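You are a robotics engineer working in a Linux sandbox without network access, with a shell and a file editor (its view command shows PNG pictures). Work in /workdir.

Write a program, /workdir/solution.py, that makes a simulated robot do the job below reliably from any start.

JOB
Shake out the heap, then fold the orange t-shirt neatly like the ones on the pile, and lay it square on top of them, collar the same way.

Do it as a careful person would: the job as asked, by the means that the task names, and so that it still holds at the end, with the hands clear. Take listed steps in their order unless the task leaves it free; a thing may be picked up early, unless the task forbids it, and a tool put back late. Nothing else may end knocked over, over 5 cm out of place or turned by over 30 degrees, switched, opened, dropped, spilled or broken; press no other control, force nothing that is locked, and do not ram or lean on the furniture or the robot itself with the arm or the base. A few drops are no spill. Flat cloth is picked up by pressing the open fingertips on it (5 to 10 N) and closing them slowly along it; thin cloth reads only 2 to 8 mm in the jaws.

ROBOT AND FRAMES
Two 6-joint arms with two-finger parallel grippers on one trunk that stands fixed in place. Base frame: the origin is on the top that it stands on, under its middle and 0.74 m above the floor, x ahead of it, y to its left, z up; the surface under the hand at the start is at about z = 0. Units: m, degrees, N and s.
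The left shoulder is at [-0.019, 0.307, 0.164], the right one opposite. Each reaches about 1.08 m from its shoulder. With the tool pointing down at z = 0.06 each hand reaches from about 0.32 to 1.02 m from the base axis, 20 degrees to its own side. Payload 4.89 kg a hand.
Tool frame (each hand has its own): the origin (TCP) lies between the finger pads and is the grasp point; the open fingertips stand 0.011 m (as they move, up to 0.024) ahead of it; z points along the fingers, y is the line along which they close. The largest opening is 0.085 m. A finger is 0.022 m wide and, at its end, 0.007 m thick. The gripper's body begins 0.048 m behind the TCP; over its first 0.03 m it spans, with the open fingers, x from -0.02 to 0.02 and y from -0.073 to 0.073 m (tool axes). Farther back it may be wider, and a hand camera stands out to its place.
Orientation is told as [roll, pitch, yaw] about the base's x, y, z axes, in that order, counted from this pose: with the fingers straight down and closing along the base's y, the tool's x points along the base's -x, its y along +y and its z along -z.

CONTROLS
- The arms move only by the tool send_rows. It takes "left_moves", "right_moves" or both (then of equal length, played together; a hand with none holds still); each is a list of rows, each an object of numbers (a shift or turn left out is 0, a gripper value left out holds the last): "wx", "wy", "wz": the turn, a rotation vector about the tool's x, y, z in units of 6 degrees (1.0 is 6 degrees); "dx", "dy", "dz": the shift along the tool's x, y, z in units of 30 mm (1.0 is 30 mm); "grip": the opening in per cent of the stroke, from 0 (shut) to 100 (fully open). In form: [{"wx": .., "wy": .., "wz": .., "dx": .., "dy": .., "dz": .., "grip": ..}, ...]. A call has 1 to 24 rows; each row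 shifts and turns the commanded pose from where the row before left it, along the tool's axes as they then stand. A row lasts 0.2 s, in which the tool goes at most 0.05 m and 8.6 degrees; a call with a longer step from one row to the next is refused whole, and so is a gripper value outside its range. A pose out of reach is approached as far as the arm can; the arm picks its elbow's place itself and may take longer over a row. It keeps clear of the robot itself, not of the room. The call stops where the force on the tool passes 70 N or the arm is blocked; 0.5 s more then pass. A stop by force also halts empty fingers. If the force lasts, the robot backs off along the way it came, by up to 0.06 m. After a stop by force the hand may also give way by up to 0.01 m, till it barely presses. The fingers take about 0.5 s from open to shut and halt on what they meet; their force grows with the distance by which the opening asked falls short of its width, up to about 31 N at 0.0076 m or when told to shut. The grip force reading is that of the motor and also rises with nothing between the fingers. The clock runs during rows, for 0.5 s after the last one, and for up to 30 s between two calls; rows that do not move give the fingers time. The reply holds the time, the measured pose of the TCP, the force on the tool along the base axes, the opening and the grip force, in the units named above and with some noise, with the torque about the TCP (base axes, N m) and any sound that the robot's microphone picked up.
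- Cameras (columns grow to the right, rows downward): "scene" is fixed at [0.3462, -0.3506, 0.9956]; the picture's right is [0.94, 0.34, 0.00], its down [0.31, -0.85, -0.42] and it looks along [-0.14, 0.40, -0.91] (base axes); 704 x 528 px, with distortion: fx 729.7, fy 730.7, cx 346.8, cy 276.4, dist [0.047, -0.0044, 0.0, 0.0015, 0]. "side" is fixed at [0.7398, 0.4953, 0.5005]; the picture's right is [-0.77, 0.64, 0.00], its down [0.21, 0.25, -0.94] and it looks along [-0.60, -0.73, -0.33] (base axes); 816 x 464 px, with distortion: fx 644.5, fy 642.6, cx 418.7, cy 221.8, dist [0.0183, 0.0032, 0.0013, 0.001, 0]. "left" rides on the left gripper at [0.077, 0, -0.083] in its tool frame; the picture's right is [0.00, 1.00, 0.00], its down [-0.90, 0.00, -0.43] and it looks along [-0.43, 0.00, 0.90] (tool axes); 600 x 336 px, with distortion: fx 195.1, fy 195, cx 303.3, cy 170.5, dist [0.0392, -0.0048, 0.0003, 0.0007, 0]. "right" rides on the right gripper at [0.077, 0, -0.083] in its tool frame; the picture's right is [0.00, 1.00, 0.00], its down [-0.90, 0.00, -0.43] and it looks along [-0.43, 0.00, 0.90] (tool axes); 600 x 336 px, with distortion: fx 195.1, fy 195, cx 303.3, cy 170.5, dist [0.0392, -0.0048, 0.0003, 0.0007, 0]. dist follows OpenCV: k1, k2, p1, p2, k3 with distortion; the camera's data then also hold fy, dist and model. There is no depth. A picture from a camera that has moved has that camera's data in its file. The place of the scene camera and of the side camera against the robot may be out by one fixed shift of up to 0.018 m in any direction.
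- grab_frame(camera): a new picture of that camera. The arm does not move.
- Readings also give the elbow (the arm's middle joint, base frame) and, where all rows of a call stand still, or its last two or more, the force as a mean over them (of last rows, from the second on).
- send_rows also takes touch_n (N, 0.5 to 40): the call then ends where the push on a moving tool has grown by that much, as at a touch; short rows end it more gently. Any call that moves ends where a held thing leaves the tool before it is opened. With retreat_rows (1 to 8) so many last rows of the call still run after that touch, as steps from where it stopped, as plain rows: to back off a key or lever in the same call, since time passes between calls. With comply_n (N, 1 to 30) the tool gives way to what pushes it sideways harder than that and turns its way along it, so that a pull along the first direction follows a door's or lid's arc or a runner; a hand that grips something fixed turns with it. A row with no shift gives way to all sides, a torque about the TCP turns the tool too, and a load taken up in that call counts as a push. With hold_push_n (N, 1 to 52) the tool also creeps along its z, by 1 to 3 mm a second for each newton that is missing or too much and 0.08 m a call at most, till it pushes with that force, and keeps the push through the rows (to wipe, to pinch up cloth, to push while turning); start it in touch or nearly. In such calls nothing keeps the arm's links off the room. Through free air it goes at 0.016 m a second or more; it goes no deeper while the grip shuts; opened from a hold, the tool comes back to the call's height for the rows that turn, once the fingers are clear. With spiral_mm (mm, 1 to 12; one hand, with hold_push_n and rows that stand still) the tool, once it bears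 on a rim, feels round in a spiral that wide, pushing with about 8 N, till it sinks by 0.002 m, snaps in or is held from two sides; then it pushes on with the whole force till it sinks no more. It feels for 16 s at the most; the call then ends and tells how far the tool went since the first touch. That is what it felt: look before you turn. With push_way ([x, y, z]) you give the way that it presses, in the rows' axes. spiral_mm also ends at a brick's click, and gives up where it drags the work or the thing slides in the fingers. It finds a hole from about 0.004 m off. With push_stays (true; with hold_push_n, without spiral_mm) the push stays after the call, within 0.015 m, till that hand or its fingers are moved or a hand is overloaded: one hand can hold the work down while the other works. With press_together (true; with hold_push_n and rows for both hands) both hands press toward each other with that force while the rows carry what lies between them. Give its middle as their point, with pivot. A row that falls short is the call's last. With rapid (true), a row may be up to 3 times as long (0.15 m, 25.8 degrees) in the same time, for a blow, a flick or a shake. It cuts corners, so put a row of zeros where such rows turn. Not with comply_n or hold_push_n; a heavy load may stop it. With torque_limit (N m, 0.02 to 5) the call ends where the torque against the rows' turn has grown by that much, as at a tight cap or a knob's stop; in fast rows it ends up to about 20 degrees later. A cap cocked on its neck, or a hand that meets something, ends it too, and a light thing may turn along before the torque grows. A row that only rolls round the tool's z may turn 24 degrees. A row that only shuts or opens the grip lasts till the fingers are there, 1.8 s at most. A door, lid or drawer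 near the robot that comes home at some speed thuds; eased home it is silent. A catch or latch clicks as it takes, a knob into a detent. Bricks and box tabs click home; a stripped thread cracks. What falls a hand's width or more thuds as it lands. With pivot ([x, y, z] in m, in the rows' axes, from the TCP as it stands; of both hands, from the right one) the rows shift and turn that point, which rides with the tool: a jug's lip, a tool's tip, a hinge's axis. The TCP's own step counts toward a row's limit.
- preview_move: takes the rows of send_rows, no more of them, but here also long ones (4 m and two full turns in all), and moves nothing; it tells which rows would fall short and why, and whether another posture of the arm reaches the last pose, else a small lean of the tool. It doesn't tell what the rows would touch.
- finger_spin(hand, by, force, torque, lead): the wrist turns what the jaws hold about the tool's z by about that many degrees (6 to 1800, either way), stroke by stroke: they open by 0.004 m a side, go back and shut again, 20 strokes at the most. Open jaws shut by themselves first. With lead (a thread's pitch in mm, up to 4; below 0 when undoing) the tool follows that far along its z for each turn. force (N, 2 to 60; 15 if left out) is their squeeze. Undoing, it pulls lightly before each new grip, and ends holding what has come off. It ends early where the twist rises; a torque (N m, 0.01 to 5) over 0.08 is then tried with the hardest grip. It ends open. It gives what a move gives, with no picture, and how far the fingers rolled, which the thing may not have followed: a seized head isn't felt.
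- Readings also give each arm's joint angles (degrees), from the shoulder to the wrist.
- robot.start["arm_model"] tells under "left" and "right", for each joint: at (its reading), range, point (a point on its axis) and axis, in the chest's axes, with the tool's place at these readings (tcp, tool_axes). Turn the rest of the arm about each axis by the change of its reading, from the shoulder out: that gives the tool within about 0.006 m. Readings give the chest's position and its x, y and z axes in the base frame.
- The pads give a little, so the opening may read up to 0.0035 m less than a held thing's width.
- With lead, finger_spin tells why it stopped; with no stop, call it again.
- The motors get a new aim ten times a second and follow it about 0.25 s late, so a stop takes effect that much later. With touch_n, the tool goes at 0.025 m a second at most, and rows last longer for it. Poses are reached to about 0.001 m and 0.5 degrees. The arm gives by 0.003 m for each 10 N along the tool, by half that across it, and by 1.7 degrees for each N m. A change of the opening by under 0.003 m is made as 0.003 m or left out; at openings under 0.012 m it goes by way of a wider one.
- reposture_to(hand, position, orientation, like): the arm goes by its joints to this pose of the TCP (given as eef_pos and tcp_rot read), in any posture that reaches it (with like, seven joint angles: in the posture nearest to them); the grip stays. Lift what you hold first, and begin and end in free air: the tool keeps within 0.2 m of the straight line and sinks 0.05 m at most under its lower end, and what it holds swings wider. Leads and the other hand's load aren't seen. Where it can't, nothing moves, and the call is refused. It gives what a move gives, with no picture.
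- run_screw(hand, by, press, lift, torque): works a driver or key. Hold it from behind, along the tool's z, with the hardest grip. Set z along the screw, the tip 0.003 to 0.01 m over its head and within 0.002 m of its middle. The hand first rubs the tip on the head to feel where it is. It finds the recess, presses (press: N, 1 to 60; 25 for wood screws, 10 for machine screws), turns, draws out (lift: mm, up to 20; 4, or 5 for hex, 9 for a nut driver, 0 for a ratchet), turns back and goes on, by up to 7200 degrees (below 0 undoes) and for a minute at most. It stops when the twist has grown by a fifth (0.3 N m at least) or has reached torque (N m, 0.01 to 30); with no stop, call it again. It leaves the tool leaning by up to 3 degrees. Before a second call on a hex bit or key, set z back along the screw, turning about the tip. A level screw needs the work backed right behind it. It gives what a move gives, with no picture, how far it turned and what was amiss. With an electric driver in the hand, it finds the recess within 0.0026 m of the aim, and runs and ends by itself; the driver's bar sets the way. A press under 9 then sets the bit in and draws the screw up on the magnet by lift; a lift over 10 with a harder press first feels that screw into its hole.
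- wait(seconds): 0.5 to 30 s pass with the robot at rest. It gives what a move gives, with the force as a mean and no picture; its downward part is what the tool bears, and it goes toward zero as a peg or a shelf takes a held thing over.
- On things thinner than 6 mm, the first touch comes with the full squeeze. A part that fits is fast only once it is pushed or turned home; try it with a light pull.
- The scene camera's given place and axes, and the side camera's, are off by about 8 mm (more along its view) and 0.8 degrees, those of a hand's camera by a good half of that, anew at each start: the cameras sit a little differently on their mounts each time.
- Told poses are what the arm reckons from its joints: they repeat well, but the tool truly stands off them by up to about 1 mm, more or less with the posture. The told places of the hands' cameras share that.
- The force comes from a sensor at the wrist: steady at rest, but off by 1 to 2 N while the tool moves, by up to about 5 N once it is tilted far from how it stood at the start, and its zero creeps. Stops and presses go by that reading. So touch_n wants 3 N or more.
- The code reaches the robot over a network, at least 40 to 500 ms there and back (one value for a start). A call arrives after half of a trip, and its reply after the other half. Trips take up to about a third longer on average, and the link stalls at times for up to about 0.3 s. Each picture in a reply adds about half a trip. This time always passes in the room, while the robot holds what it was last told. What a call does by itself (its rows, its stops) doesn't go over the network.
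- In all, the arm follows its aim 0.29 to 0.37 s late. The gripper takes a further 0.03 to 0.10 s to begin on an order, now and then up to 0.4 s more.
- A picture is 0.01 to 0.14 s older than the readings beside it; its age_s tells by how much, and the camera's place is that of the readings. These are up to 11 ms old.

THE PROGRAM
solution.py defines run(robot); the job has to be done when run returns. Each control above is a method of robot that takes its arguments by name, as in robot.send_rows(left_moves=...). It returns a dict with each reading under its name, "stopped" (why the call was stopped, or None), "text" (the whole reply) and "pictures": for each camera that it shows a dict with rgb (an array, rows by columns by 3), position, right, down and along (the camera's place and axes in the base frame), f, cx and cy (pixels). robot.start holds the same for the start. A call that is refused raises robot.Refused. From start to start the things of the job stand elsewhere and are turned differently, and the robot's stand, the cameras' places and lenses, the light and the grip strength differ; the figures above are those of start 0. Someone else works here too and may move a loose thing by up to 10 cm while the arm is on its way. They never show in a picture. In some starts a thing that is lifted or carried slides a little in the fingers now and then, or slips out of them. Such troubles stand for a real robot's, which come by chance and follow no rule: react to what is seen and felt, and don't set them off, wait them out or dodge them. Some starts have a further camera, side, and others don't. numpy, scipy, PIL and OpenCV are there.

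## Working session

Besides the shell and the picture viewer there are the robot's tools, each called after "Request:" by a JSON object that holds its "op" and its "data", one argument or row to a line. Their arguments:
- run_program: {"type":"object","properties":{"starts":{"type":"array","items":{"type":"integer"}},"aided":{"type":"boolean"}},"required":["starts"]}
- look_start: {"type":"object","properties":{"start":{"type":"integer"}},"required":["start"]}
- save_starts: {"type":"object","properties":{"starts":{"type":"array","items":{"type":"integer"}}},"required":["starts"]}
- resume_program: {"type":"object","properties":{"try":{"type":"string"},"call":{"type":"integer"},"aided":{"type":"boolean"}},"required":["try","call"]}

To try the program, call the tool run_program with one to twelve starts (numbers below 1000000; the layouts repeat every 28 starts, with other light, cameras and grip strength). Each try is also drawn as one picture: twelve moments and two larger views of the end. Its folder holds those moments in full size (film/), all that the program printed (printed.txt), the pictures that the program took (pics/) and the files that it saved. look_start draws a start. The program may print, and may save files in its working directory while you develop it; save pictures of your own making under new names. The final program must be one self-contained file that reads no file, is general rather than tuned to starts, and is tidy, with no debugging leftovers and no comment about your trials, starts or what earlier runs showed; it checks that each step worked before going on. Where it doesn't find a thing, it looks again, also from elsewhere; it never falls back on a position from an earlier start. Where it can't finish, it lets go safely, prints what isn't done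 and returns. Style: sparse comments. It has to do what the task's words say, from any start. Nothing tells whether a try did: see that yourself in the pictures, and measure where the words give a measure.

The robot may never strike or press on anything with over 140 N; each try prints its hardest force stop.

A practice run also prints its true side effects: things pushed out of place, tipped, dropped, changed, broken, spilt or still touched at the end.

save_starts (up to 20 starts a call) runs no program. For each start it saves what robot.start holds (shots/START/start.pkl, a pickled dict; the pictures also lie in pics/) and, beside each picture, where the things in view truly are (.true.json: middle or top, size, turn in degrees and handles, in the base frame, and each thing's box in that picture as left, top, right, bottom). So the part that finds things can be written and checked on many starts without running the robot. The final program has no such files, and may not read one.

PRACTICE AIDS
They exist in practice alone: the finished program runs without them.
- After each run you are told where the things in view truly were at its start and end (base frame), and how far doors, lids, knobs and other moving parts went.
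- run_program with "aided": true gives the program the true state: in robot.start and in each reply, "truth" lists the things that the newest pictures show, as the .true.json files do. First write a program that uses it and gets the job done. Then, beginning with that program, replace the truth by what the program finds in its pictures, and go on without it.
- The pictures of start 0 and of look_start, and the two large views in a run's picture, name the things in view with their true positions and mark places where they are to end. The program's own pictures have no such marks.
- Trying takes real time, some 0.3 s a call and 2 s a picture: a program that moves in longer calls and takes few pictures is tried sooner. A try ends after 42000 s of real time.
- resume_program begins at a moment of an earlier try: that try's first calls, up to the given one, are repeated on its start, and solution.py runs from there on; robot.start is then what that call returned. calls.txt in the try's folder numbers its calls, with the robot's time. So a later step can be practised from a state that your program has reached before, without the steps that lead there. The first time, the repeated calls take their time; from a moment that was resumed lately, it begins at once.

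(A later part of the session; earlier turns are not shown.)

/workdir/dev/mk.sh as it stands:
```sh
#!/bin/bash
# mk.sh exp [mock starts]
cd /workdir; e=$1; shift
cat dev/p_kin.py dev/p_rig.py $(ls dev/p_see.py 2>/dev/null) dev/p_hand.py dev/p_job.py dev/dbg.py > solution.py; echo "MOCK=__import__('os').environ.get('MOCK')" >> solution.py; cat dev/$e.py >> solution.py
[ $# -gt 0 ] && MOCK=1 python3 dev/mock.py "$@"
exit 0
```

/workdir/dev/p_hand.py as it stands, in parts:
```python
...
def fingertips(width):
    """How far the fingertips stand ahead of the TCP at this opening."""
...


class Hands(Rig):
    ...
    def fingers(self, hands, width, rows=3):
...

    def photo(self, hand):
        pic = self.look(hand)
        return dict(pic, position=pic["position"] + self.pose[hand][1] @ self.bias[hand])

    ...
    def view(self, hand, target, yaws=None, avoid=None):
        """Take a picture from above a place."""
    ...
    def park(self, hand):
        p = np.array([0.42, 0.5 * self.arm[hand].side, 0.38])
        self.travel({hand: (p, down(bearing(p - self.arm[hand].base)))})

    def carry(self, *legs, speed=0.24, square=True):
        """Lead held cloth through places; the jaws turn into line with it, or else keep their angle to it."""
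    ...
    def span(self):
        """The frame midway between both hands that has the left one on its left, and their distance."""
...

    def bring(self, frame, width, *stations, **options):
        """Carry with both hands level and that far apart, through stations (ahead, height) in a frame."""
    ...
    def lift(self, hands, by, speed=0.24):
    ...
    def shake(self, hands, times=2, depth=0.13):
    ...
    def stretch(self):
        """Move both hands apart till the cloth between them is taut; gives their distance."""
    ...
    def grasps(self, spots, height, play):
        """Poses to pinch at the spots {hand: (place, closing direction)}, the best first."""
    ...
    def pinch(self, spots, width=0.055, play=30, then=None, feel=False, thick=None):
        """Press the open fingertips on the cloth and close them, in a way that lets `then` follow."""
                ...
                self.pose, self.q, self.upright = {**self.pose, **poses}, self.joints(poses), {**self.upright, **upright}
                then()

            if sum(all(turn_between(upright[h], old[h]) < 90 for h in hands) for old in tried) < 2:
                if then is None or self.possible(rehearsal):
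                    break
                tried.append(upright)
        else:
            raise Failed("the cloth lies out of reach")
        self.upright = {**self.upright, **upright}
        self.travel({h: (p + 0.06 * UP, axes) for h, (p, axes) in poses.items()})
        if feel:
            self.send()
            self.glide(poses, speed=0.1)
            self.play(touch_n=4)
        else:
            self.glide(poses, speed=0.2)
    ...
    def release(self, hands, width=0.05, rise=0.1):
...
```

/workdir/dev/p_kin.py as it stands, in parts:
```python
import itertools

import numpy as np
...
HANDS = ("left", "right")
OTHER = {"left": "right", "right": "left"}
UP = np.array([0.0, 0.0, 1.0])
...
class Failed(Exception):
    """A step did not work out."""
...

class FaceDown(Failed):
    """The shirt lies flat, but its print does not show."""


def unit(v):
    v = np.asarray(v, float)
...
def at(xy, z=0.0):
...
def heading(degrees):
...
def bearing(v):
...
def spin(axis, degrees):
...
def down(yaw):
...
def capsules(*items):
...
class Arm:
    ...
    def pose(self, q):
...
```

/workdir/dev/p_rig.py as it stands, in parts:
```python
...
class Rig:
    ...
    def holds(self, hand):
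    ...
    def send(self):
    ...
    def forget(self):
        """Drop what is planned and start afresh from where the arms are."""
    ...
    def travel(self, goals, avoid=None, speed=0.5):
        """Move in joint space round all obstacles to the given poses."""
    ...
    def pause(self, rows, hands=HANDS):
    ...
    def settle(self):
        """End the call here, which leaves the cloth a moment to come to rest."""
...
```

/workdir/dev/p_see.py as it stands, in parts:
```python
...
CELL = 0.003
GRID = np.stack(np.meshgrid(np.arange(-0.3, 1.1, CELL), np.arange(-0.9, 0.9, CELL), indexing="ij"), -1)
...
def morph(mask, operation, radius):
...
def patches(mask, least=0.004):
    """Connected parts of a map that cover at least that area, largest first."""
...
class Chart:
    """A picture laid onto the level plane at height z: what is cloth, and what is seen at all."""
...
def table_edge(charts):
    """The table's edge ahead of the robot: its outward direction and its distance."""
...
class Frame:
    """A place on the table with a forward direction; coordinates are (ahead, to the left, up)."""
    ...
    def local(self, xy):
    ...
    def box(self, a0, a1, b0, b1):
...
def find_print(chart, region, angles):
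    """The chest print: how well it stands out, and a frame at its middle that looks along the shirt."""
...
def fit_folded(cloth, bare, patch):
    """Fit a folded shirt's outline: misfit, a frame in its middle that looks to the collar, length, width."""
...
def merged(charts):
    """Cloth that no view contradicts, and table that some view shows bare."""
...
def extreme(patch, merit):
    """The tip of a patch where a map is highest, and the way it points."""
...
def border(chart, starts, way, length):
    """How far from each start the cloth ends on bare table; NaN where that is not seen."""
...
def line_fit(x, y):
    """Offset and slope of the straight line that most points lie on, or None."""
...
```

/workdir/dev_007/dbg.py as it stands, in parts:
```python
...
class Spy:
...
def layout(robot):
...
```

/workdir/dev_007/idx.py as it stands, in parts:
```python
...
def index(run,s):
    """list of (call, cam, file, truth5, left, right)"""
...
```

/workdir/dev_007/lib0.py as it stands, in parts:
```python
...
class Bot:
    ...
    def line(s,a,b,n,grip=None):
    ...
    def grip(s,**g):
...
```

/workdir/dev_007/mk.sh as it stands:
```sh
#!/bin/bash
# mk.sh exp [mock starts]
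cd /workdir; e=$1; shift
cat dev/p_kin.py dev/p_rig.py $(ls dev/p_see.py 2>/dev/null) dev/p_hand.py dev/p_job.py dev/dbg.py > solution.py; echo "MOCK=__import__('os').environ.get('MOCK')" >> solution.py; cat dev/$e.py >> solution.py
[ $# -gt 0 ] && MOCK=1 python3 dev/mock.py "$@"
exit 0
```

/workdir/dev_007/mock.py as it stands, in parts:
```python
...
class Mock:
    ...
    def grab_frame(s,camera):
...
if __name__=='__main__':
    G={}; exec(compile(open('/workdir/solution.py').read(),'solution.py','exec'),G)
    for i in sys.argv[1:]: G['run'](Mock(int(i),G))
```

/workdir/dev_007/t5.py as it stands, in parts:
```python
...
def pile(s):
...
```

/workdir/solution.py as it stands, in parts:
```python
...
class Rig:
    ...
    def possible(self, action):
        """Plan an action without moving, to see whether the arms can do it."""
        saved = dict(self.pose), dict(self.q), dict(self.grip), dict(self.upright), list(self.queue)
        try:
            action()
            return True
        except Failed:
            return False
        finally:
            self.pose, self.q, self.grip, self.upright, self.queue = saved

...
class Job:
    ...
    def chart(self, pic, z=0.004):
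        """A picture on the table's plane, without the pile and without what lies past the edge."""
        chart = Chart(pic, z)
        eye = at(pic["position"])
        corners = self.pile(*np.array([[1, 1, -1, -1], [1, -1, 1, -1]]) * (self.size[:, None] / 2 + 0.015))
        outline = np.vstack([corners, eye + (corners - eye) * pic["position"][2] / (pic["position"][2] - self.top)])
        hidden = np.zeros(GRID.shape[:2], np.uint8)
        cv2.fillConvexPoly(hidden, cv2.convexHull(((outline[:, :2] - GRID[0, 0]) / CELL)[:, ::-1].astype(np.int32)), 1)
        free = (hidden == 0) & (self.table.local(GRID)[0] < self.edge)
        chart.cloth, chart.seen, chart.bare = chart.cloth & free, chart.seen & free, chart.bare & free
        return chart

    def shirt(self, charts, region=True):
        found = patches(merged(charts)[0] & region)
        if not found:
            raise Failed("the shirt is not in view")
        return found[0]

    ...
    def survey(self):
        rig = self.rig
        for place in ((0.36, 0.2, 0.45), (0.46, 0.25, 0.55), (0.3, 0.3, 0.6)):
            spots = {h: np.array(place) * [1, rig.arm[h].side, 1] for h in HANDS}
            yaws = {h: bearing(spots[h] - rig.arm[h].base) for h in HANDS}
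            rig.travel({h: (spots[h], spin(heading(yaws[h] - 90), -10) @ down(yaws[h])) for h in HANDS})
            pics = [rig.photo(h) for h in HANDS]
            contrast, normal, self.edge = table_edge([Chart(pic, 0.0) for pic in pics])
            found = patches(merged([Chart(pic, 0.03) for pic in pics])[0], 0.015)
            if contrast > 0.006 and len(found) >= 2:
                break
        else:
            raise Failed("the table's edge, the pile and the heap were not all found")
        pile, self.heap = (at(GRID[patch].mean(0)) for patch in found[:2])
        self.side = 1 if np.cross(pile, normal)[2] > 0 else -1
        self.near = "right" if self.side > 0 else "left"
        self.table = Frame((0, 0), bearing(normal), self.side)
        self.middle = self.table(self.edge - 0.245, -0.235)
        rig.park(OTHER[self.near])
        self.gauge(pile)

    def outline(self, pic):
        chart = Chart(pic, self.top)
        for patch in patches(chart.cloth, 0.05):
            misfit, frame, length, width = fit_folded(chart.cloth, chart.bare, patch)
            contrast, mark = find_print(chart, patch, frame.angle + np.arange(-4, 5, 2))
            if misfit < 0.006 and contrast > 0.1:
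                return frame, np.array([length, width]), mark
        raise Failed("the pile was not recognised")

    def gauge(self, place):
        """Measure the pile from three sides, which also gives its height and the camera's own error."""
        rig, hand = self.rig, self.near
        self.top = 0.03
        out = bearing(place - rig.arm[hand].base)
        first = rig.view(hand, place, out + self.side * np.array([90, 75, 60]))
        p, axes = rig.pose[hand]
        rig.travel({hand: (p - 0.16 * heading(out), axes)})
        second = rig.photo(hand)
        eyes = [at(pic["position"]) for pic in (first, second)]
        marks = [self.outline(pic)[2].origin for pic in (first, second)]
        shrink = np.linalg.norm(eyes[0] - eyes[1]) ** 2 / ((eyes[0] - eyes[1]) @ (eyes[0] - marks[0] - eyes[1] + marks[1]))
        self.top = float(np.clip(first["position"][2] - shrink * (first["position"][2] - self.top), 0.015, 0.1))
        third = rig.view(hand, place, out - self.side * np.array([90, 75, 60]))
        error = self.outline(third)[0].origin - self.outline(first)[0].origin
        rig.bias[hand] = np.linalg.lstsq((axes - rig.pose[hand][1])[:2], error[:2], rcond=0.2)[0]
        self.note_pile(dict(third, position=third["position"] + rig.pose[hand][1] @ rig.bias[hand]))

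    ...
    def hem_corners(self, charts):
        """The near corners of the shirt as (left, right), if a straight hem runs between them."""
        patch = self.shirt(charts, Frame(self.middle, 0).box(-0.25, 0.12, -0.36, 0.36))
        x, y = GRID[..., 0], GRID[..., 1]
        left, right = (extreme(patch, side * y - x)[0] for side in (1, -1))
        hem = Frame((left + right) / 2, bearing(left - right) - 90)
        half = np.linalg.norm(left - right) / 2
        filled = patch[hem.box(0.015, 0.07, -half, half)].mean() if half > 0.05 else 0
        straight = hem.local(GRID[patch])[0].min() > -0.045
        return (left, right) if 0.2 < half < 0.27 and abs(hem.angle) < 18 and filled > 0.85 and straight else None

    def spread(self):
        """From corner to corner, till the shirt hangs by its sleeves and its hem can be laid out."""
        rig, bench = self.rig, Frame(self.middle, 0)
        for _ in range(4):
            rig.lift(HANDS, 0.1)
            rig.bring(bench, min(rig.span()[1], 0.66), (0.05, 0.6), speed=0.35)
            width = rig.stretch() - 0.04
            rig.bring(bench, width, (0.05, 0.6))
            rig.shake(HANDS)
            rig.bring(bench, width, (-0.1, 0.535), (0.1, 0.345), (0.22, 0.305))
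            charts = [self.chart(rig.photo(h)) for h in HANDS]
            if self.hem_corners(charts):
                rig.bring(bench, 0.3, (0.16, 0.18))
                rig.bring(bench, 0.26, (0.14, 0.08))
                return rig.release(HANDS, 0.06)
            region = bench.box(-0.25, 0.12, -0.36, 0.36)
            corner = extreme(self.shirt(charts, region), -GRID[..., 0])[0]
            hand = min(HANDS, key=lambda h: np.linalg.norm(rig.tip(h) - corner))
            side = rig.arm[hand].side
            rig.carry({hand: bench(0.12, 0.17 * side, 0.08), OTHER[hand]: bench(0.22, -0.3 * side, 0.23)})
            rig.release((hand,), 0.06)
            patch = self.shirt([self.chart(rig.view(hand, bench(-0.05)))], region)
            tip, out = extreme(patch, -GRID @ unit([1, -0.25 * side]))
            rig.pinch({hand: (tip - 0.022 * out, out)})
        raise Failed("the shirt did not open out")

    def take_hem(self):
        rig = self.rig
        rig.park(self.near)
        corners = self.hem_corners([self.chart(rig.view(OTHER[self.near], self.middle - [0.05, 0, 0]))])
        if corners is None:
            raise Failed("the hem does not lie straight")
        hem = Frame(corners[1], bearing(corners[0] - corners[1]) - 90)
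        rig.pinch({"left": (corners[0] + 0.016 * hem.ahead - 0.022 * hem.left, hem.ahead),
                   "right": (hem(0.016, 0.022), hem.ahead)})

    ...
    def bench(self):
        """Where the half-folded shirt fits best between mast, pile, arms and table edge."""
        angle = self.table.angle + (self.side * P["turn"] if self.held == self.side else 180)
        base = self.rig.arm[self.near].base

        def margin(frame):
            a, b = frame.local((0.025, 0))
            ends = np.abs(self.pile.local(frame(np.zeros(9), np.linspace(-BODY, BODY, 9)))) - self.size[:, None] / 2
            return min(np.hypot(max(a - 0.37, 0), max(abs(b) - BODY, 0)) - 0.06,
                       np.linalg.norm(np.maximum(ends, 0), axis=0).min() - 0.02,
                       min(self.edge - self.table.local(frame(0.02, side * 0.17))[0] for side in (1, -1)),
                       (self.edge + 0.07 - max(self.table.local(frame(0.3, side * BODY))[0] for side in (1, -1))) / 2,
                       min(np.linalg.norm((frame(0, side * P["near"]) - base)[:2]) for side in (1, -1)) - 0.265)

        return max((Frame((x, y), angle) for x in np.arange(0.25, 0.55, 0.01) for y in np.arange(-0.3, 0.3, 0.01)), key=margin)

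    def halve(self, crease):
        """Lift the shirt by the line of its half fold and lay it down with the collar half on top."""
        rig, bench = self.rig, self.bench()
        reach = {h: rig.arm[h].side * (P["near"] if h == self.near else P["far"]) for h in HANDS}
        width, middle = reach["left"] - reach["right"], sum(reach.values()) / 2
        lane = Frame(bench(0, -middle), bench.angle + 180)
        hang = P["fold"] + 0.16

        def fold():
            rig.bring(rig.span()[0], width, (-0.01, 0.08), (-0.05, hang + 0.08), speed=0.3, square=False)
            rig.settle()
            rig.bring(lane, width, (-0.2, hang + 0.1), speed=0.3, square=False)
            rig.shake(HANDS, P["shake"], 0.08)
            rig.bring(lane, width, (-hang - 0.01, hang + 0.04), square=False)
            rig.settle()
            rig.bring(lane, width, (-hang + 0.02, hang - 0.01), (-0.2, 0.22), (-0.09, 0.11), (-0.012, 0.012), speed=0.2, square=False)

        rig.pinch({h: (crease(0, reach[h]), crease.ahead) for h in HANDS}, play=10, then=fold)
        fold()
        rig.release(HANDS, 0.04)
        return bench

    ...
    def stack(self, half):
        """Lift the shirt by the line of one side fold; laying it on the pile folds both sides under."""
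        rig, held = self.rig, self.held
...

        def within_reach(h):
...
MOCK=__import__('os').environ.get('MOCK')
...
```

```bash
cd /workdir; cat > dev/p_job.py <<'E'


# ------------------------------------------------------------------- the job

BODY = 0.235    # half the width of the shirt's body
FOLD = 0.19     # from the print to the half fold
REACH = 1.085   # from an arm's base to its fingertips, stretched out
P = dict(collar=0.27, line=0.14, end=0.02, hang=0.262, over_collar=0.015, over_end=0.026, low=0.032, bow=0.015, edge=0.008,
         turn=65, back=-0.26, on=0.5, bite=0.012, jaw=0.045, inward=0.32, cast=7, flat=1)


def again(step, *args):
    """Repeat a step, which looks anew each time, while its pinch misses."""
    for _ in range(3):
        with contextlib.suppress(Missed):
            return step(*args)
    raise Failed("the cloth could not be pinched")


class Job:
    def __init__(self, robot):
        self.rig = Hands(robot)
        self.left_to_do = "the shirt is neither shaken out, folded nor on the pile"
        self.on_pile, self.sleeve = False, None

    def pile_corners(self, margin=0.0):
        return self.pile(*np.array([[1, 1, -1, -1], [1, -1, 1, -1]]) * (self.size[:, None] / 2 + margin))

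    def chart(self, pic, z=0.004):
        """A picture on the table's plane, without the pile and without what lies past the edge."""
        chart = Chart(pic, z)
        eye, corners = at(pic["position"]), self.pile_corners(0.015)
        outline = np.vstack([corners, eye + (corners - eye) * pic["position"][2] / (pic["position"][2] - self.top)])
        hidden = np.zeros(GRID.shape[:2], np.uint8)
        cv2.fillConvexPoly(hidden, cv2.convexHull(((outline[:, :2] - GRID[0, 0]) / CELL)[:, ::-1].astype(np.int32)), 1)
        free = (hidden == 0) & (self.table.local(GRID)[0] < self.edge)
        chart.cloth, chart.seen, chart.bare = chart.cloth & free, chart.seen & free, chart.bare & free
        return chart

    def shirt(self, charts, region=True):
        found = patches(merged(charts)[0] & region)
        if not found:
            raise Failed("the shirt is not in view")
        return found[0]

    # -- finding the things

    def survey(self):
        rig = self.rig
        for place in ((0.36, 0.2, 0.45), (0.46, 0.25, 0.55), (0.3, 0.3, 0.6)):
            spots = {h: np.array(place) * [1, rig.arm[h].side, 1] for h in HANDS}
            yaws = {h: bearing(spots[h] - rig.arm[h].base) for h in HANDS}
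            rig.travel({h: (spots[h], spin(heading(yaws[h] - 90), -10) @ down(yaws[h])) for h in HANDS})
            pics = [rig.photo(h) for h in HANDS]
            contrast, normal, self.edge = table_edge([Chart(pic, 0.0) for pic in pics])
            found = patches(merged([Chart(pic, 0.03) for pic in pics])[0], 0.015)
            if contrast > 0.006 and len(found) >= 2:
                break
        else:
            raise Failed("the table's edge, the pile and the heap were not all found")
        pile, self.heap = (at(GRID[patch].mean(0)) for patch in found[:2])
        self.side = 1 if np.cross(pile, normal)[2] > 0 else -1
        self.near = "right" if self.side > 0 else "left"
        self.table = Frame((0, 0), bearing(normal), self.side)
        self.middle = self.table(self.edge - 0.245, -0.235)
        rig.rim = normal, self.edge
        rig.park(OTHER[self.near])
        self.gauge(pile)

    def outline(self, pic):
        chart = Chart(pic, self.top)
        for patch in patches(chart.cloth, 0.05):
            misfit, frame, length, width = fit_folded(chart.cloth, chart.bare, patch)
            contrast, mark = find_print(chart, patch, frame.angle + np.arange(-8, 9, 2))
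            if misfit < 0.006 and contrast > 0.1:
                return frame, np.array([length, width]), mark
        raise Failed("the pile was not recognised")

    def gauge(self, place):
        """Measure the pile from three sides, which also gives its height and the camera's own error."""
        rig, hand = self.rig, self.near
        self.top = 0.03
        out = bearing(place - rig.arm[hand].base)
        first = rig.view(hand, place, out + self.side * np.array([90, 75, 60]))
        p, axes = rig.pose[hand]
        aside = [{hand: (p + 0.16 * heading(out + turn), axes)} for turn in (180, 135, -135, 0, 90, -90)]
        rig.travel(next(filter(rig.joints, aside), aside[0]))
        second = rig.photo(hand)
        eyes = at(first["position"] - second["position"])
        marks = self.outline(first)[2].origin - self.outline(second)[2].origin
        shrink = eyes @ eyes / (eyes @ (eyes - marks))
        self.top = float(np.clip(first["position"][2] - shrink * (first["position"][2] - self.top), 0.015, 0.1))
        third = rig.view(hand, place, out - self.side * np.array([90, 75, 60]))
        error = self.outline(third)[0].origin - self.outline(first)[0].origin
        rig.bias[hand] = np.linalg.lstsq((axes - rig.pose[hand][1])[:2], error[:2], rcond=0.2)[0]
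        self.pile, self.size, self.mark = self.outline(dict(third, position=third["position"] + rig.pose[hand][1] @ rig.bias[hand]))
        self.held = 1 if self.pile.left @ self.pile.origin < 0 else -1

    def print_on_pile(self, height, reach):
        self.rig.park(OTHER[self.near])
        chart = Chart(self.rig.view(self.near, self.pile.origin), height)
        return chart, *find_print(chart, self.mark.box(-reach, reach, -reach, reach), self.mark.angle + np.arange(-30, 31, 2))

    def track_pile(self):
        """Look whether the pile still lies where it lay, and follow it if not."""
        _, contrast, mark = self.print_on_pile(self.top, 0.13)
        if contrast < 0.11:
            raise Failed("the top of the pile is not clear")
        turn = mark.angle - self.mark.angle
        if np.linalg.norm(mark.origin - self.mark.origin) > 0.009 or abs(turn) > 2.5:
            self.pile, self.mark = Frame(mark(*self.mark.local(self.pile.origin)), self.pile.angle + turn), mark

    # -- shaking out

    def find_heap(self, hand):
        for place in (self.heap, self.middle, self.table(0.1, -0.4), self.table(0.25, 0.1)):
            with contextlib.suppress(Failed):
                return self.shirt([self.chart(self.rig.view(hand, place), 0.012)])
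        raise Failed("the shirt was not found on the table")

    def take_heap(self, hand):
        """Pinch the part of the shirt that sticks out most, or the sleeve that is asked for."""
        rig = self.rig
        rig.park(OTHER[hand])
        patch = self.find_heap(hand)
        self.heap = at(GRID[patch].mean(0))
        if self.sleeve is None:
            core = ndimage.distance_transform_edt(patch)
            merit = ndimage.distance_transform_edt(~morph(patch, cv2.MORPH_OPEN, min(0.065, 0.8 * CELL * core.max()))) * CELL
        else:
            merit = GRID @ self.sleeve[:2]
        self.pinch_tip(hand, patch, merit, 0.014, 0.07)

    def pinch_tip(self, hand, patch, merit, bite, width):
        """Pinch the best tip of a patch that the hand can get at."""
        merit = merit.copy()
        for _ in range(5):
            tip, out = extreme(patch, merit)
            spot = {hand: (tip - bite * out, out)}
            if self.table.local(tip)[0] < self.edge - 0.02 and any(self.rig.grasps(spot, fingertips(width) + 0.005, 30)):
                return self.rig.pinch(spot, width)
            merit[np.linalg.norm(GRID - tip[:2], axis=2) < 0.05] = merit.min()
        raise Failed("the cloth lies out of reach")

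    def take_back(self):
        """Pinch the shirt on the pile by a shoulder."""
        hand = "right" if self.held > 0 else "left"
        chart, contrast, mark = self.print_on_pile(self.top + 0.025, 0.13)
        frame = mark if contrast > 0.11 else self.pile
        self.rig.park(OTHER[hand])
        self.rig.pinch({hand: (frame(0.1, 0.08 * self.held, self.top), frame.left)}, feel=True)

    def get_hold(self, keeper):
        """Have the shirt in just one hand, and tell which."""
        rig = self.rig
        if not any(rig.holds(h) for h in HANDS):
            for hand in HANDS:
                rig.free(hand)
            if self.on_pile:
                again(self.take_back)
            else:
                again(self.take_heap, "left" if self.sleeve is None else self.near)
        self.on_pile, self.sleeve, self.heap = False, None, self.middle
        keeper = keeper if rig.holds(keeper) else OTHER[keeper]
        rig.free(OTHER[keeper])
        rig.park(OTHER[keeper])
        return keeper

    def take_tip(self, hand):
        """Shake the shirt in one hand, trail it on the table, and pinch its end with the other."""
        rig, other = self.rig, OTHER[hand]
        way = Frame(self.middle, 55 * rig.arm[hand].side)
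        rig.carry({hand: at(rig.tip(hand), max(rig.tip(hand)[2] + 0.02, 0.13))}, {hand: way(-0.02, 0, 0.82)}, speed=0.4)
        rig.shake((hand,))
        rig.carry({hand: way(P["back"], 0, 0.78)}, speed=0.3)
        rig.settle()
        rig.carry({hand: way(0.32, 0, 0.24)}, {hand: way(P["on"], 0, 0.2)})

        def pinch_end():
            chart = self.chart(rig.view(other, way(-0.1), avoid=capsules((way(-0.1), rig.tip(hand), 0.07))))
            patch = self.shirt([chart], way.box(-0.4, 0.4, -0.25, 0.25))
            self.pinch_tip(other, patch, np.linalg.norm(GRID - rig.tip(hand)[:2], axis=2), P["bite"], P["jaw"])

        again(pinch_end)

    def hem_corners(self, patch):
        """The near corners of the shirt as (left, right), if a straight hem runs between them."""
        x, y = GRID[..., 0], GRID[..., 1]
        left, right = (extreme(patch, side * y - x)[0] for side in (1, -1))
        hem = Frame((left + right) / 2, bearing(left - right) - 90)
        half = np.linalg.norm(left - right) / 2
        filled = patch[hem.box(0.015, 0.07, -half, half)].mean() if half > 0.05 else 0
        straight = hem.local(GRID[patch])[0].min() > -0.045
        return (left, right) if 0.2 < half < 0.27 and abs(hem.angle) < 18 and filled > 0.85 and straight else None

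    def lower_end(self, charts):
        return self.shirt(charts, Frame(self.middle, 0).box(-0.25, 0.12, -0.36, 0.36))

    def spread(self):
        """From corner to corner, till the shirt hangs by its sleeves and its hem can be laid out."""
        rig, bench = self.rig, Frame(self.middle, 0)

        def pinch_corner(hand):
            patch = self.lower_end([self.chart(rig.view(hand, bench(-0.05)))])
            self.pinch_tip(hand, patch, -GRID @ unit([1, -0.25 * rig.arm[hand].side]), 0.02, 0.055)

        for swaps_left in (2, 1, 0):
            rig.lift(HANDS, 0.1)
            rig.bring(bench, min(rig.span()[1], 0.66), (0.05, 0.6), speed=0.35)
            width = rig.stretch() - 0.04
            rig.bring(bench, width, (0.05, 0.6))
            rig.shake(HANDS)
            rig.bring(bench, width, (-0.1, 0.535), (0.1, 0.345), (0.22, 0.305))
            patch = self.lower_end([self.chart(rig.photo(h)) for h in HANDS])
            if self.hem_corners(patch):
                rig.bring(bench, 0.3, (0.16, 0.18))
                rig.bring(bench, 0.26, (0.14, 0.08))
                return rig.release(HANDS, 0.06)
            if swaps_left:
                corner = extreme(patch, -GRID[..., 0])[0]
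                hand = min(HANDS, key=lambda h: np.linalg.norm(rig.tip(h) - corner))
                side = rig.arm[hand].side
                rig.carry({hand: bench(0.12, 0.17 * side, 0.08), OTHER[hand]: bench(0.22, -0.3 * side, 0.23)})
                rig.release((hand,), 0.06)
                again(pinch_corner, hand)
        raise Failed("the shirt did not open out")

    def take_hem(self):
        rig = self.rig
        rig.park(self.near)
        corners = self.hem_corners(self.lower_end([self.chart(rig.view(OTHER[self.near], self.middle - [0.05, 0, 0]))]))
        if corners is None:
            raise Failed("the hem does not lie straight")
        hem = Frame(corners[1], bearing(corners[0] - corners[1]) - 90)
        rig.pinch({"left": (corners[0] + 0.016 * hem.ahead - 0.022 * hem.left, hem.ahead),
                   "right": (hem(0.016, 0.022), hem.ahead)})

    def lay_flat(self):
        """Shake the shirt by its hem and draw it out flat; then lay it with the collar tucked under, so that little overhangs."""
        rig, edge = self.rig, self.edge
        beside = -self.table.local(self.pile_corners())[1].max()
        lane = Frame(self.table(0, -np.clip(beside - 0.265, 0.17, 0.235)), self.table.angle)
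        width = min(rig.span()[1], 0.43) - 0.005
        rig.lift(HANDS, 0.1)
        rig.bring(lane, width, (0.22, 0.73), speed=0.35)
        rig.shake(HANDS)
        rig.settle()
        if P["flat"]:
            rig.bring(lane, width, (0.1, 0.69), (0.1, 0.65), (0.42, 0.38), (0.79, 0.06), speed=0.24)
            rig.settle()
            self.flat_moment()
            rig.bring(lane, width, (0.45, 0.4), (0.24, 0.71), speed=0.35)
            rig.settle()
        tuck = 0.235 - (edge - P["inward"])
        rig.bring(lane, width, (0.075 + tuck + 0.03, 0.69), (0.065, 0.64 - tuck), speed=0.2)
        rig.settle()
        rig.bring(lane, width, (0.315, 0.42 - tuck), (edge + 0.19 - tuck + 0.035, 0.09), (edge + 0.09, -0.06))
        rig.release(HANDS, 0.05, 0.21)
        return lane

    def flat_moment(self):
        pass

    # -- folding

    def read_flat(self, lane):
        """The frame in the middle of the line for the half fold, looking to the hem."""
        self.rig.park(OTHER[self.near])
        chart = self.chart(self.rig.view(self.near, lane(self.edge - 0.22)))
        contrast, mark = find_print(chart, lane.box(0.03, self.edge - FOLD - 0.02, -0.08, 0.08), lane.angle + np.arange(-14, 15, 2))
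        if contrast < 0.11:
            self.sleeve = unit(self.table.left - 0.4 * self.table.ahead)
            raise Failed("the shirt does not lie with its print up")
        along = np.arange(0.09, 0.24, 0.008)
        lines = {side: line_fit(along, 0.15 + border(chart, mark(along, np.full_like(along, 0.15 * side)), side * mark.left, 0.15))
                 for side in (1, -1)}
        print("flat", round(contrast, 2), lane.local(mark.origin), mark.angle, lines)
        sides = [(side, line[0] + line[1] * FOLD, line[1]) for side, line in lines.items() if line and abs(line[1]) < 0.25]
        shift = np.mean([0] + [side * (b - BODY) for side, b, _ in sides if abs(b - BODY) < 0.03])
        turn = np.mean([0, 0] + [side * slope for side, _, slope in sides])
        return Frame(mark(FOLD, shift), mark.angle + np.degrees(turn))

    def bench(self):
        """Where the half-folded shirt fits best between mast, pile, arms and table edge."""
        angle = self.table.angle + (self.side * P["turn"] if self.held == self.side else 180)
        base = self.rig.arm[self.near].base

        def margin(frame):
            a, b = frame.local((0.025, 0))
            ends = np.abs(self.pile.local(frame(np.zeros(9), np.linspace(-BODY, BODY, 9)))) - self.size[:, None] / 2
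            return min(np.hypot(max(a - 0.37, 0), max(abs(b) - BODY, 0)) - 0.06,
                       np.linalg.norm(np.maximum(ends, 0), axis=0).min() - 0.02,
                       min(self.edge - self.table.local(frame(0.02, side * 0.17))[0] for side in (1, -1)),
                       (self.edge + 0.07 - max(self.table.local(frame(0.3, side * BODY))[0] for side in (1, -1))) / 2,
                       min(np.linalg.norm((frame(0, side * 0.19) - base)[:2]) for side in (1, -1)) - 0.265)

        return max((Frame((x, y), angle) for x in np.arange(0.25, 0.55, 0.01) for y in np.arange(-0.3, 0.3, 0.01)), key=margin)

    def halve(self, lane, bench):
        """Lift the shirt by the line of its half fold and lay it down with the collar half on top."""
        rig, crease = self.rig, self.read_flat(lane)
        back, width, hang = Frame(bench.origin, bench.angle + 180), 0.39, FOLD + 0.16

        def fold():
            rig.bring(rig.span()[0], width, (-0.01, 0.08), (-0.03, hang + 0.08), speed=0.3, square=False)
            rig.settle()
            rig.bring(back, width, (-0.2, hang + 0.1), speed=0.3, square=False)
            rig.shake(HANDS, 1, 0.08)
            rig.bring(back, width, (-hang - 0.01, hang + 0.04), square=False)
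            rig.settle()
            rig.bring(back, width, (-hang + 0.02, hang - 0.01), (-0.2, 0.22), (-0.09, 0.11), (-0.012, 0.012), speed=0.2, square=False)

        rig.pinch({h: (crease(0, rig.arm[h].side * width / 2), crease.ahead) for h in HANDS}, play=10, then=fold)
        fold()
        rig.release(HANDS, 0.04)

    def read_half(self, bench):
        """The frame in the middle of the folded end, looking to the collar, and how far from it the print lies."""
        self.rig.park(OTHER[self.near])
        chart = self.chart(self.rig.view(self.near, bench(0.17, 0.03 * self.held)), 0.006)
        contrast, mark = find_print(chart, bench.box(0.1, 0.27, -0.08, 0.08), bench.angle + np.arange(-14, 15, 2))
        across = np.arange(-0.16, 0.161, 0.01)
        end = line_fit(across, 0.08 + border(chart, mark(np.full_like(across, -0.08), across), -mark.ahead, 0.2))
        print("half", round(contrast, 2), bench.local(mark.origin), mark.angle - bench.angle, end)
        if contrast < 0.11 or end is None or abs(end[0] - FOLD) > 0.03 or abs(end[1]) > 0.12:
            raise Failed("the half fold did not come out flat and square")
        return Frame(mark(-end[0]), mark.angle + np.degrees(end[1])), end[0]

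    def stack(self, bench):
        """Lift the shirt by the line of one side fold; laying it on the pile folds both sides under."""
        rig, held, top, hang = self.rig, self.held, self.top, P["hang"]
        half, length = self.read_half(bench)
        collar = "left" if held > 0 else "right"
        spots = {h: half(P["collar"] if h == collar else P["end"], held * P["line"]) for h in HANDS}
        width = P["collar"] - P["end"]
        middle = self.pile.local(self.mark.origin)[0] - (FOLD + length) / 2 + P["end"] + width / 2
        lane = Frame(self.pile(middle, -held * self.size[1] / 2), self.pile.angle - 90 * held)
        beside = {h: rig.arm[h].side * width / 2 for h in HANDS}
        over = {h: P["over_collar" if h == collar else "over_end"] for h in HANDS}

        def farthest(h):
            ahead = np.arange(over[h], -0.2, -0.002)
            away = np.linalg.norm((lane(ahead, np.full_like(ahead, beside[h])) - rig.arm[h].base)[:, :2], axis=1)
            return ahead[(away < REACH).argmax()]

        limit = {h: farthest(h) for h in HANDS}
        short = max(over[h] - limit[h] for h in HANDS)
        print("limit", limit, short)

        def outward(by):
            return {h: lane(min(over[h] - by, limit[h]), beside[h], top + hang + over[h] + by) for h in HANDS}

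        def homeward(t, bow):
            return {h: lane(min(over[h] * (1 - t) - (self.size[1] - P["edge"]) * t, limit[h]), beside[h],
                            top + (hang + over[h]) * (1 - t) + P["low"] * t + P["bow"] * bow) for h in HANDS}

        def fold():
            rig.bring(rig.span()[0], width, (0.02, 0.1), (0.08, 0.56), speed=0.3, square=False)
            rig.shake(HANDS, 1, 0.06)
            rig.settle()
            rig.bring(lane, width, (-0.22, top + 0.53), square=False)
            rig.pause(2)
            rig.settle()
            rig.carry(outward(0.21), *([outward(short)] if short > 0.004 else []), outward(0), speed=max(0.16, P["cast"] * short), square=False)
            rig.settle()
            rig.carry(homeward(0.2, -0.7), homeward(0.5, 0.5), homeward(0.8, 1), homeward(1, 0), speed=0.12, square=False)

        rig.pinch({h: (spots[h], half.left) for h in HANDS}, play=10, then=fold, thick=collar)
        fold()
        rig.send()
        self.on_pile = True
        rig.release(HANDS, 0.04, 0.12)

    def check(self):
        """The print has to lie over that of the pile, with no cloth beyond the pile's outline."""
        chart, contrast, mark = self.print_on_pile(self.top + 0.025, 0.06)
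        a, b = self.size / 2 + 0.03
        beyond = patches(chart.cloth & ~self.pile.box(-a, a, -b, b) & self.pile.box(-a - 0.08, a + 0.08, -b - 0.08, b + 0.08), 0.0004)
        print("check", contrast, self.mark.local(mark.origin), mark.angle - self.mark.angle, len(beyond))
        if contrast < 0.1 or np.abs(self.mark.local(mark.origin)).max() > 0.028 or abs(mark.angle - self.mark.angle) > 8 or beyond:
            raise Failed("the shirt does not lie neat and square on the pile")

    # -- the whole

    def attempt(self, keeper):
        self.take_tip(self.get_hold(keeper))
        self.left_to_do = "the shirt is neither shaken out, folded nor on the pile"
        self.spread()
        again(self.take_hem)
        lane, bench = self.lay_flat(), self.bench()
        self.left_to_do = "the shirt is not folded and not on the pile"
        again(self.halve, lane, bench)
        self.track_pile()
        again(self.stack, bench)
        self.left_to_do = "the shirt is on the pile, but not neatly"
        self.check()

    def let_go(self):
        """Set down whatever is held in the middle of the table, and clear the hands away."""
        rig = self.rig
        with contextlib.suppress(Failed):
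            rig.forget()
            for hand in [h for h in HANDS if rig.holds(h)][:1]:
                rig.free(OTHER[hand])
                rig.park(OTHER[hand])
                rig.carry({hand: rig.tip(hand) + 0.15 * UP}, {hand: at(self.middle, 0.8)}, {hand: at(self.middle, 0.12)})
                rig.send()
        for hand in HANDS:
            with contextlib.suppress(Failed):
                rig.forget()
                rig.free(hand)
                rig.park(hand)
                rig.send()

    def run(self):
        self.survey()
        for setbacks in range(12):
            began = self.rig.reply["time_s"]
            try:
                return self.attempt(HANDS[setbacks // 2 % 2])
            except Failed as trouble:
                if setbacks == 11 or self.rig.reply["time_s"] > 800:
                    raise
                print("Starting over:", trouble)
                if self.rig.reply["time_s"] < began + 8:
                    self.let_go()
                self.rig.forget()


def run(robot):
    job = Job(robot)
    try:
        job.run()
    except Failed as trouble:
        job.let_go()
        print(f"Not done: {job.left_to_do} ({trouble}).")
E
python3 - <<'E'
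def sub(f,a,b,n=1):
    s=open(f).read(); assert s.count(a)>=1,(f,a); open(f,'w').write(s.replace(a,b))
sub('dev/p_kin.py','import itertools\n','import contextlib\nimport itertools\n')
sub('dev/p_kin.py','''

class FaceDown(Failed):
    """The shirt lies flat, but its print does not show."""
''','')
open('dev/p_hand.py','a').write('''
    def free(self, hand):
        """Let go with this hand, and bring it up if it is low."""
        if self.grip[hand] == 0:
            self.fingers((hand,), 0.06)
            self.send()
        if self.tip(hand)[2] < 0.1:
            self.lift((hand,), 0.13 - self.tip(hand)[2])
''')
sub('dev/p_hand.py','''        self.travel({hand: (p, down(bearing(p - self.arm[hand].base)))})''','''        if np.linalg.norm(self.pose[hand][0] - p) > 0.02:
            self.travel({hand: (p, down(bearing(p - self.arm[hand].base)))})''')
E
cat > dev/d1.py <<'E'

VAR={}
exec(open('/workdir/dev/var.py').read()) if MOCK else None
#VAR
class MockJob(Job):
    def survey(s):
        import json,glob
        L=s.L; tr=max([t for f in glob.glob(f'/workdir/shots/{L}/pics/*.true.json') for t in json.load(open(f))['things'] if t['name'][0]=='f'],key=lambda t:t['centre'][2])
        s.tp=Frame(tr['centre'],tr['yaw']+90); s.heap=at(s.spy.tr['centre']); s.edge=.5 if L in(2,3,10,15,26) else .45
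        s.side=-1 if L==4 else 1; s.near='right' if s.side>0 else 'left'; s.table=Frame((0,0),45*s.side,s.side); s.middle=s.table(s.edge-.245,-.235); s.rig.rim=s.table.ahead,s.edge
        s.rig.park(OTHER[s.near]); s.gauge(s.tp.origin); s.top=.032; s.rig.bias[s.near]*=0; s.n=0; s.rng=np.random.default_rng(int(MOCK)); s.J=lambda k: s.rng.uniform(-k,k)*(MOCK!='1')
    def outline(s,pic): return s.tp,np.array([.349,.273]),Frame(s.tp(.008),s.tp.angle)
    def chart(s,pic,z=0): return None
    def print_on_pile(s,h,r): s.rig.park(OTHER[s.near]); s.rig.view(s.near,s.pile.origin); return None,.2,s.mark
    def check(s):
        s.print_on_pile(0,0); s.checks=getattr(s,'checks',0)+1
        if 'redo' in FAULT and s.checks==1: raise Failed('mock redo')
    def shirt(s,c,region=True):
        import inspect; who=[f.function for f in inspect.stack()[1:3]]
        if who[0]=='find_heap':
            p=at(s.spy.tr['own_corners'][2]); q=s.heap
            if s.sleeve is not None: p=s.table(.17,.09); q=s.table(.2,-.2)
        elif who[0]=='pinch_end': p=Frame(s.middle,55*(1 if s.rig.holds('left') else -1))(-.15+s.J(.06),s.J(.04)); q=s.middle
        else: p=s.middle+[-.02+s.J(.06),-.1+s.J(.06),0]; q=p+[.1,.04,0]
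        f=Frame(p,bearing(q-p)+s.J(25)); a,b=f.local(GRID); return (a>0)&(a<.12)&(abs(b)<a*.5)|(np.hypot(a-.15,b)<.09)
    def hem_corners(s,c):
        s.n+=1
        return None if s.n==1 else (s.middle+[-.02+s.J(.035),.25+s.J(.03),0],s.middle+[-.045+s.J(.035),-.21+s.J(.03),0])
    def read_flat(s,lane):
        s.rig.park(OTHER[s.near]); s.rig.view(s.near,lane(s.edge-.22)); s.flats=getattr(s,'flats',0)+1
        if 'flip' in FAULT and s.flats==1: s.sleeve=unit(s.table.left-.4*s.table.ahead); raise Failed('mock flip')
        return Frame(lane(s.edge-.11+s.J(.04),s.J(.02)),lane.angle+s.J(5))
    def read_half(s,bench): s.rig.park(OTHER[s.near]); s.rig.view(s.near,bench(.17,.03*s.held)); return Frame(bench(s.J(.02),s.J(.02)),bench.angle+s.J(4)),.19
FAULT=__import__('os').environ.get('FAULT','')
def run(robot):
    import pickle,traceback,inspect,io
    out=_sys.stdout
    _sys.stdout=open('log.txt','w') if not MOCK else io.StringIO() if 'quiet' in FAULT else out
    L=layout(robot); spy=Spy(robot); P.update(VAR.get(L,{})); print('layout',L,VAR.get(L))
    job=(MockJob if MOCK else Job)(spy); job.L=L; job.spy=spy; rig=job.rig; meta=[]; notes=[]
    if MOCK: rig.stretch=lambda: (rig.send(),.72 if job.n==0 else .66)[1]
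    photo=rig.photo
    def logged(h):
        pic=photo(h); meta.append(dict({k:v for k,v in pic.items() if k!='rgb'},call=spy.n,cam=h,truth=spy.tr,who=[f.function for f in inspect.stack()[1:5]])); return pic
    rig.photo=logged
    def moment():
        rig.send(); spy.grab_frame(camera='scene')
    job.flat_moment=moment
    for name in ('survey','get_hold','take_tip','spread','take_hem','lay_flat','halve','track_pile','stack','check'):
        def wrap(f,name=name):
            def g(*a,**k):
                print('==',name,flush=True)
                try: r=f(*a,**k)
                except Failed as e:
                    notes.append('%s@%d: %s %s'%(name,spy.n,str(e)[:60],[f.name+':%d'%f.lineno for f in traceback.extract_tb(e.__traceback__)][1:4])); print('!!',notes[-1],flush=True)
                    if not MOCK: spy.grab_frame(camera='scene')
                    if len(notes)>=P.get('notes',4): raise RuntimeError('enough')
                    raise
                if name=='survey':
                    print('edge',job.table.angle,job.edge,'top',job.top,'bias',rig.bias[job.near],'pile',job.pile.origin,job.pile.angle,job.size,'mark',job.pile.local(job.mark.origin))
                return r
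            return g
        setattr(job,name,wrap(getattr(job,name)))
    try: job.run(); notes.append('ok')
    except Exception as e:
        traceback.print_exc(file=_sys.stdout); notes.append('FAILED %r'%e)
    if not MOCK:
        for c in ('side','scene'):
            if c in robot.start['pictures']: q=spy.grab_frame(camera=c)
        print('END',q.get('truth'))
        pickle.dump(dict(meta=meta,pile=hasattr(job,'pile') and (job.pile.origin,job.pile.angle,job.size,job.top),end=q.get('truth')),open('meta.pkl','wb'))
        _sys.stdout.close()
    _sys.stdout=out; print(L,'t=%.0f'%spy.last['time_s'],'; '.join(notes))
E
sed -i '/^exec(open/d' dev/d1.py
sed -i 's/max(r\[.grip.\]\*.00085,.004)/max(r["grip"]*.00085,.006)/' dev/mock.py
dev/mk.sh d1; time FAULT=quiet MOCK=1 python3 dev/mock.py 0 1 4 8
```

```text
0 t=162 ok
1 t=162 ok
4 t=448 stack@59: the cloth lies out of reach ['stack:1182', 'pinch:779']; stack@102: the cloth lies out of reach ['stack:1182', 'pinch:779']; stack@145: the cloth lies out of reach ['stack:1182', 'pinch:779']; stack@188: the cloth lies out of reach ['stack:1182', 'pinch:779']; FAILED RuntimeError('enough')
8 t=162 ok
real	0m38.177s
user	0m38.183s
sys	0m0.184s
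```

```bash
cd /workdir; (FAULT=quiet MOCK=2 python3 dev/mock.py $(seq 0 3) $(seq 5 13) > /tmp/m1.txt 2>&1 &  FAULT=quiet MOCK=3 python3 dev/mock.py $(seq 14 27) > /tmp/m2.txt 2>&1; wait); cat /tmp/m1.txt /tmp/m2.txt | cut -c1-300; FAULT=quiet,flip,redo MOCK=1 python3 dev/mock.py 0 2 6 | cut -c1-500
```

```text
0 t=162 ok
1 t=162 ok
2 t=164 ok
3 t=162 ok
5 t=161 ok
6 t=162 ok
7 t=162 ok
8 t=161 ok
9 t=162 ok
10 t=162 ok
11 t=162 ok
12 t=162 ok
13 t=162 ok
14 t=162 ok
15 t=164 ok
16 t=162 ok
17 t=163 ok
18 t=162 ok
19 t=162 ok
20 t=162 ok
21 t=163 ok
22 t=162 ok
23 t=163 ok
24 t=162 ok
25 t=162 ok
26 t=164 ok
27 t=162 ok
0 t=373 halve@49: mock flip ['halve:1115', 'read_flat:1308']; check@101: mock redo ['check:1294']; ok
2 t=378 halve@50: mock flip ['halve:1115', 'read_flat:1308']; check@103: mock redo ['check:1294']; ok
6 t=375 halve@50: mock flip ['halve:1115', 'read_flat:1308']; check@103: mock redo ['check:1294']; ok
```

```bash
cd /workdir; cat > /tmp/dbg4.py <<'E'
import sys,os,traceback
sys.path.insert(0,'/workdir/dev'); os.environ['MOCK']='1'; os.environ['FAULT']='quiet'
from mock import Mock
G={}; src=open('/workdir/solution.py').read().replace('''        except Failed:
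            return False
        finally''','''        except Failed as e:
            import traceback; print('imposs',[f.name+':%d'%f.lineno for f in traceback.extract_tb(e.__traceback__)][2:],file=_sys.stderr)
            return False
        finally''').replace('print("limit", limit, short)','print("limit", limit, short,bench.origin,bench.angle,spots,file=_sys.stderr)')
exec(compile(src,'solution.py','exec'),G); G['P']['notes']=1
G['run'](Mock(int(sys.argv[1]),G))
for n in sys.argv[2:]: print(n,src.split('\n')[int(n)-1])
E
python3 /tmp/dbg4.py 4 1175 1176 1177 1178 1179 1180 1181 2>&1 | cut -c1-260
```

```text
limit {'left': np.float64(0.015), 'right': np.float64(-0.051999999999999935)} 0.07799999999999993 [0.55 0.08 0.  ] 135 {'left': array([0.26008622, 0.17192388, 0.        ]), 'right': array([ 0.43686292, -0.00485281,  0.        ])}
imposs ['fold:1179', 'carry:703', 'steer:442']
imposs ['fold:1179', 'carry:703', 'steer:442']
imposs ['fold:1179', 'carry:703', 'steer:442']
imposs ['fold:1179', 'carry:703', 'steer:442']
imposs ['fold:1179', 'carry:703', 'steer:442']
imposs ['fold:1179', 'carry:703', 'steer:442']
imposs ['fold:1179', 'carry:703', 'steer:442']
imposs ['fold:1179', 'carry:703', 'steer:442']
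4 t=136 stack@59: the cloth lies out of reach ['stack:1183', 'pinch:780']; FAILED RuntimeError('enough')
1175             rig.settle()
1176             rig.bring(lane, width, (-0.22, top + 0.53), square=False)
1177             rig.pause(2)
1178             rig.settle()
1179             rig.carry(outward(0.21), *([outward(short)] if short > 0.004 else []), outward(0), speed=max(0.16, P["cast"] * short), square=False)
1180             rig.settle()
1181             rig.carry(homeward(0.2, -0.7), homeward(0.5, 0.5), homeward(0.8, 1), homeward(1, 0), speed=0.12, square=False)
```

```bash
cd /workdir; python3 - <<'E'
f='dev/p_job.py'; s=open(f).read()
a=s.index("        def farthest(h):"); b=s.index("        def fold():\n            rig.bring(rig.span()[0], width, (0.02, 0.1)")
s=s[:a]+'''        def within_reach(h, ahead, height):
            places = lane(ahead - np.arange(0, 0.2, 0.002), np.full(100, beside[h]), top + height)
            return places[(np.linalg.norm(places - rig.arm[h].base, axis=1) < REACH).argmax()]

        def outward(by):
            return {h: within_reach(h, over[h] - by, hang + over[h] + by) for h in HANDS}

        def homeward(t, bow):
            return {h: within_reach(h, over[h] * (1 - t) - (self.size[1] - P["edge"]) * t,
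                                    (hang + over[h]) * (1 - t) + P["low"] * t + P["bow"] * bow) for h in HANDS}

        # Where a hand cannot reach the far edge, the cloth's own swing carries it the rest of the way.
        short = max(over[h] - lane.local(place)[0] for h, place in outward(0).items())
        print("limit", short)

'''+s[b:]
s=s.replace("REACH = 1.085   # from an arm's base to its fingertips, stretched out","REACH = 1.095   # from a shoulder to the fingertips, stretched out")
open(f,'w').write(s)
E
dev/mk.sh d1; sed -i 's/print("limit", limit, short)/print("limit", short)/; s/print("limit", limit, short,/print("limit", short,/' /tmp/dbg4.py; for s in 4 8 22 0 7; do python3 /tmp/dbg4.py $s 2>&1 | cut -c1-200 | uniq; done
```

```text
limit 0.07800000000000004 [0.55 0.08 0.  ] 135 {'left': array([0.26008622, 0.17192388, 0.        ]), 'right': array([ 0.43686292, -0.00485281,  0.        ])}
4 t=159 ok
limit 0.029999999999999936 [ 0.47 -0.22  0.  ] 110 {'left': array([ 0.24609759, -0.01416581,  0.        ]), 'right': array([ 0.33160263, -0.24908897,  0.        ])}
8 t=162 ok
limit 0.014000000000000023 [ 0.39 -0.13  0.  ] 110 {'left': array([0.16609759, 0.07583419, 0.        ]), 'right': array([ 0.25160263, -0.15908897,  0.        ])}
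22 t=162 ok
limit 0.002000000000000012 [ 0.39 -0.13  0.  ] 110 {'left': array([0.16609759, 0.07583419, 0.        ]), 'right': array([ 0.25160263, -0.15908897,  0.        ])}
0 t=162 ok
limit 5.204170427930421e-17 [ 0.39 -0.13  0.  ] 110 {'left': array([0.16609759, 0.07583419, 0.        ]), 'right': array([ 0.25160263, -0.15908897,  0.        ])}
7 t=162 ok
```

```bash
cd /workdir; python3 - <<'E'
f='dev/p_job.py'; s=open(f).read()
s=s.replace('''        base = self.rig.arm[self.near].base

        def margin(frame):
            a, b = frame.local((0.025, 0))
            ends = np.abs(self.pile.local(frame(np.zeros(9), np.linspace(-BODY, BODY, 9)))) - self.size[:, None] / 2
''','''        base = self.rig.arm[self.near].base
        body = np.mgrid[0:0.33:7j, -BODY:BODY:9j].reshape(2, -1)

        def margin(frame):
            a, b = frame.local((0.025, 0))
            ends = np.abs(self.pile.local(frame(*body))) - self.size[:, None] / 2
''')
open(f,'w').write(s)
E
dev/mk.sh d1; for s in 4 8 6 13 0 2 23; do python3 /tmp/dbg4.py $s 2>&1 | cut -c1-200 | uniq; done; cp solution.py dev/sol_008.py
```

```text
limit 0.07800000000000004 [ 0.53 -0.11  0.  ] 135 {'left': array([ 0.24008622, -0.01807612,  0.        ]), 'right': array([ 0.41686292, -0.19485281,  0.        ])}
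4 t=159 ok
limit 0.029999999999999936 [ 0.47 -0.22  0.  ] 110 {'left': array([ 0.24609759, -0.01416581,  0.        ]), 'right': array([ 0.33160263, -0.24908897,  0.        ])}
8 t=162 ok
limit -1.734723475976807e-17 [ 0.39 -0.13  0.  ] 110 {'left': array([0.16609759, 0.07583419, 0.        ]), 'right': array([ 0.25160263, -0.15908897,  0.        ])}
6 t=163 ok
limit 7.632783294297951e-17 [ 0.38 -0.12  0.  ] 110 {'left': array([0.15609759, 0.08583419, 0.        ]), 'right': array([ 0.24160263, -0.14908897,  0.        ])}
13 t=163 ok
limit 0.002000000000000012 [ 0.39 -0.13  0.  ] 110 {'left': array([0.16609759, 0.07583419, 0.        ]), 'right': array([ 0.25160263, -0.15908897,  0.        ])}
0 t=162 ok
limit 2.42861286636753e-17 [ 0.37 -0.06  0.  ] 110 {'left': array([0.14609759, 0.14583419, 0.        ]), 'right': array([ 0.23160263, -0.08908897,  0.        ])}
2 t=164 ok
limit 6.938893903907228e-18 [ 0.39 -0.13  0.  ] 110 {'left': array([0.16609759, 0.07583419, 0.        ]), 'right': array([ 0.25160263, -0.15908897,  0.        ])}
23 t=162 ok
```

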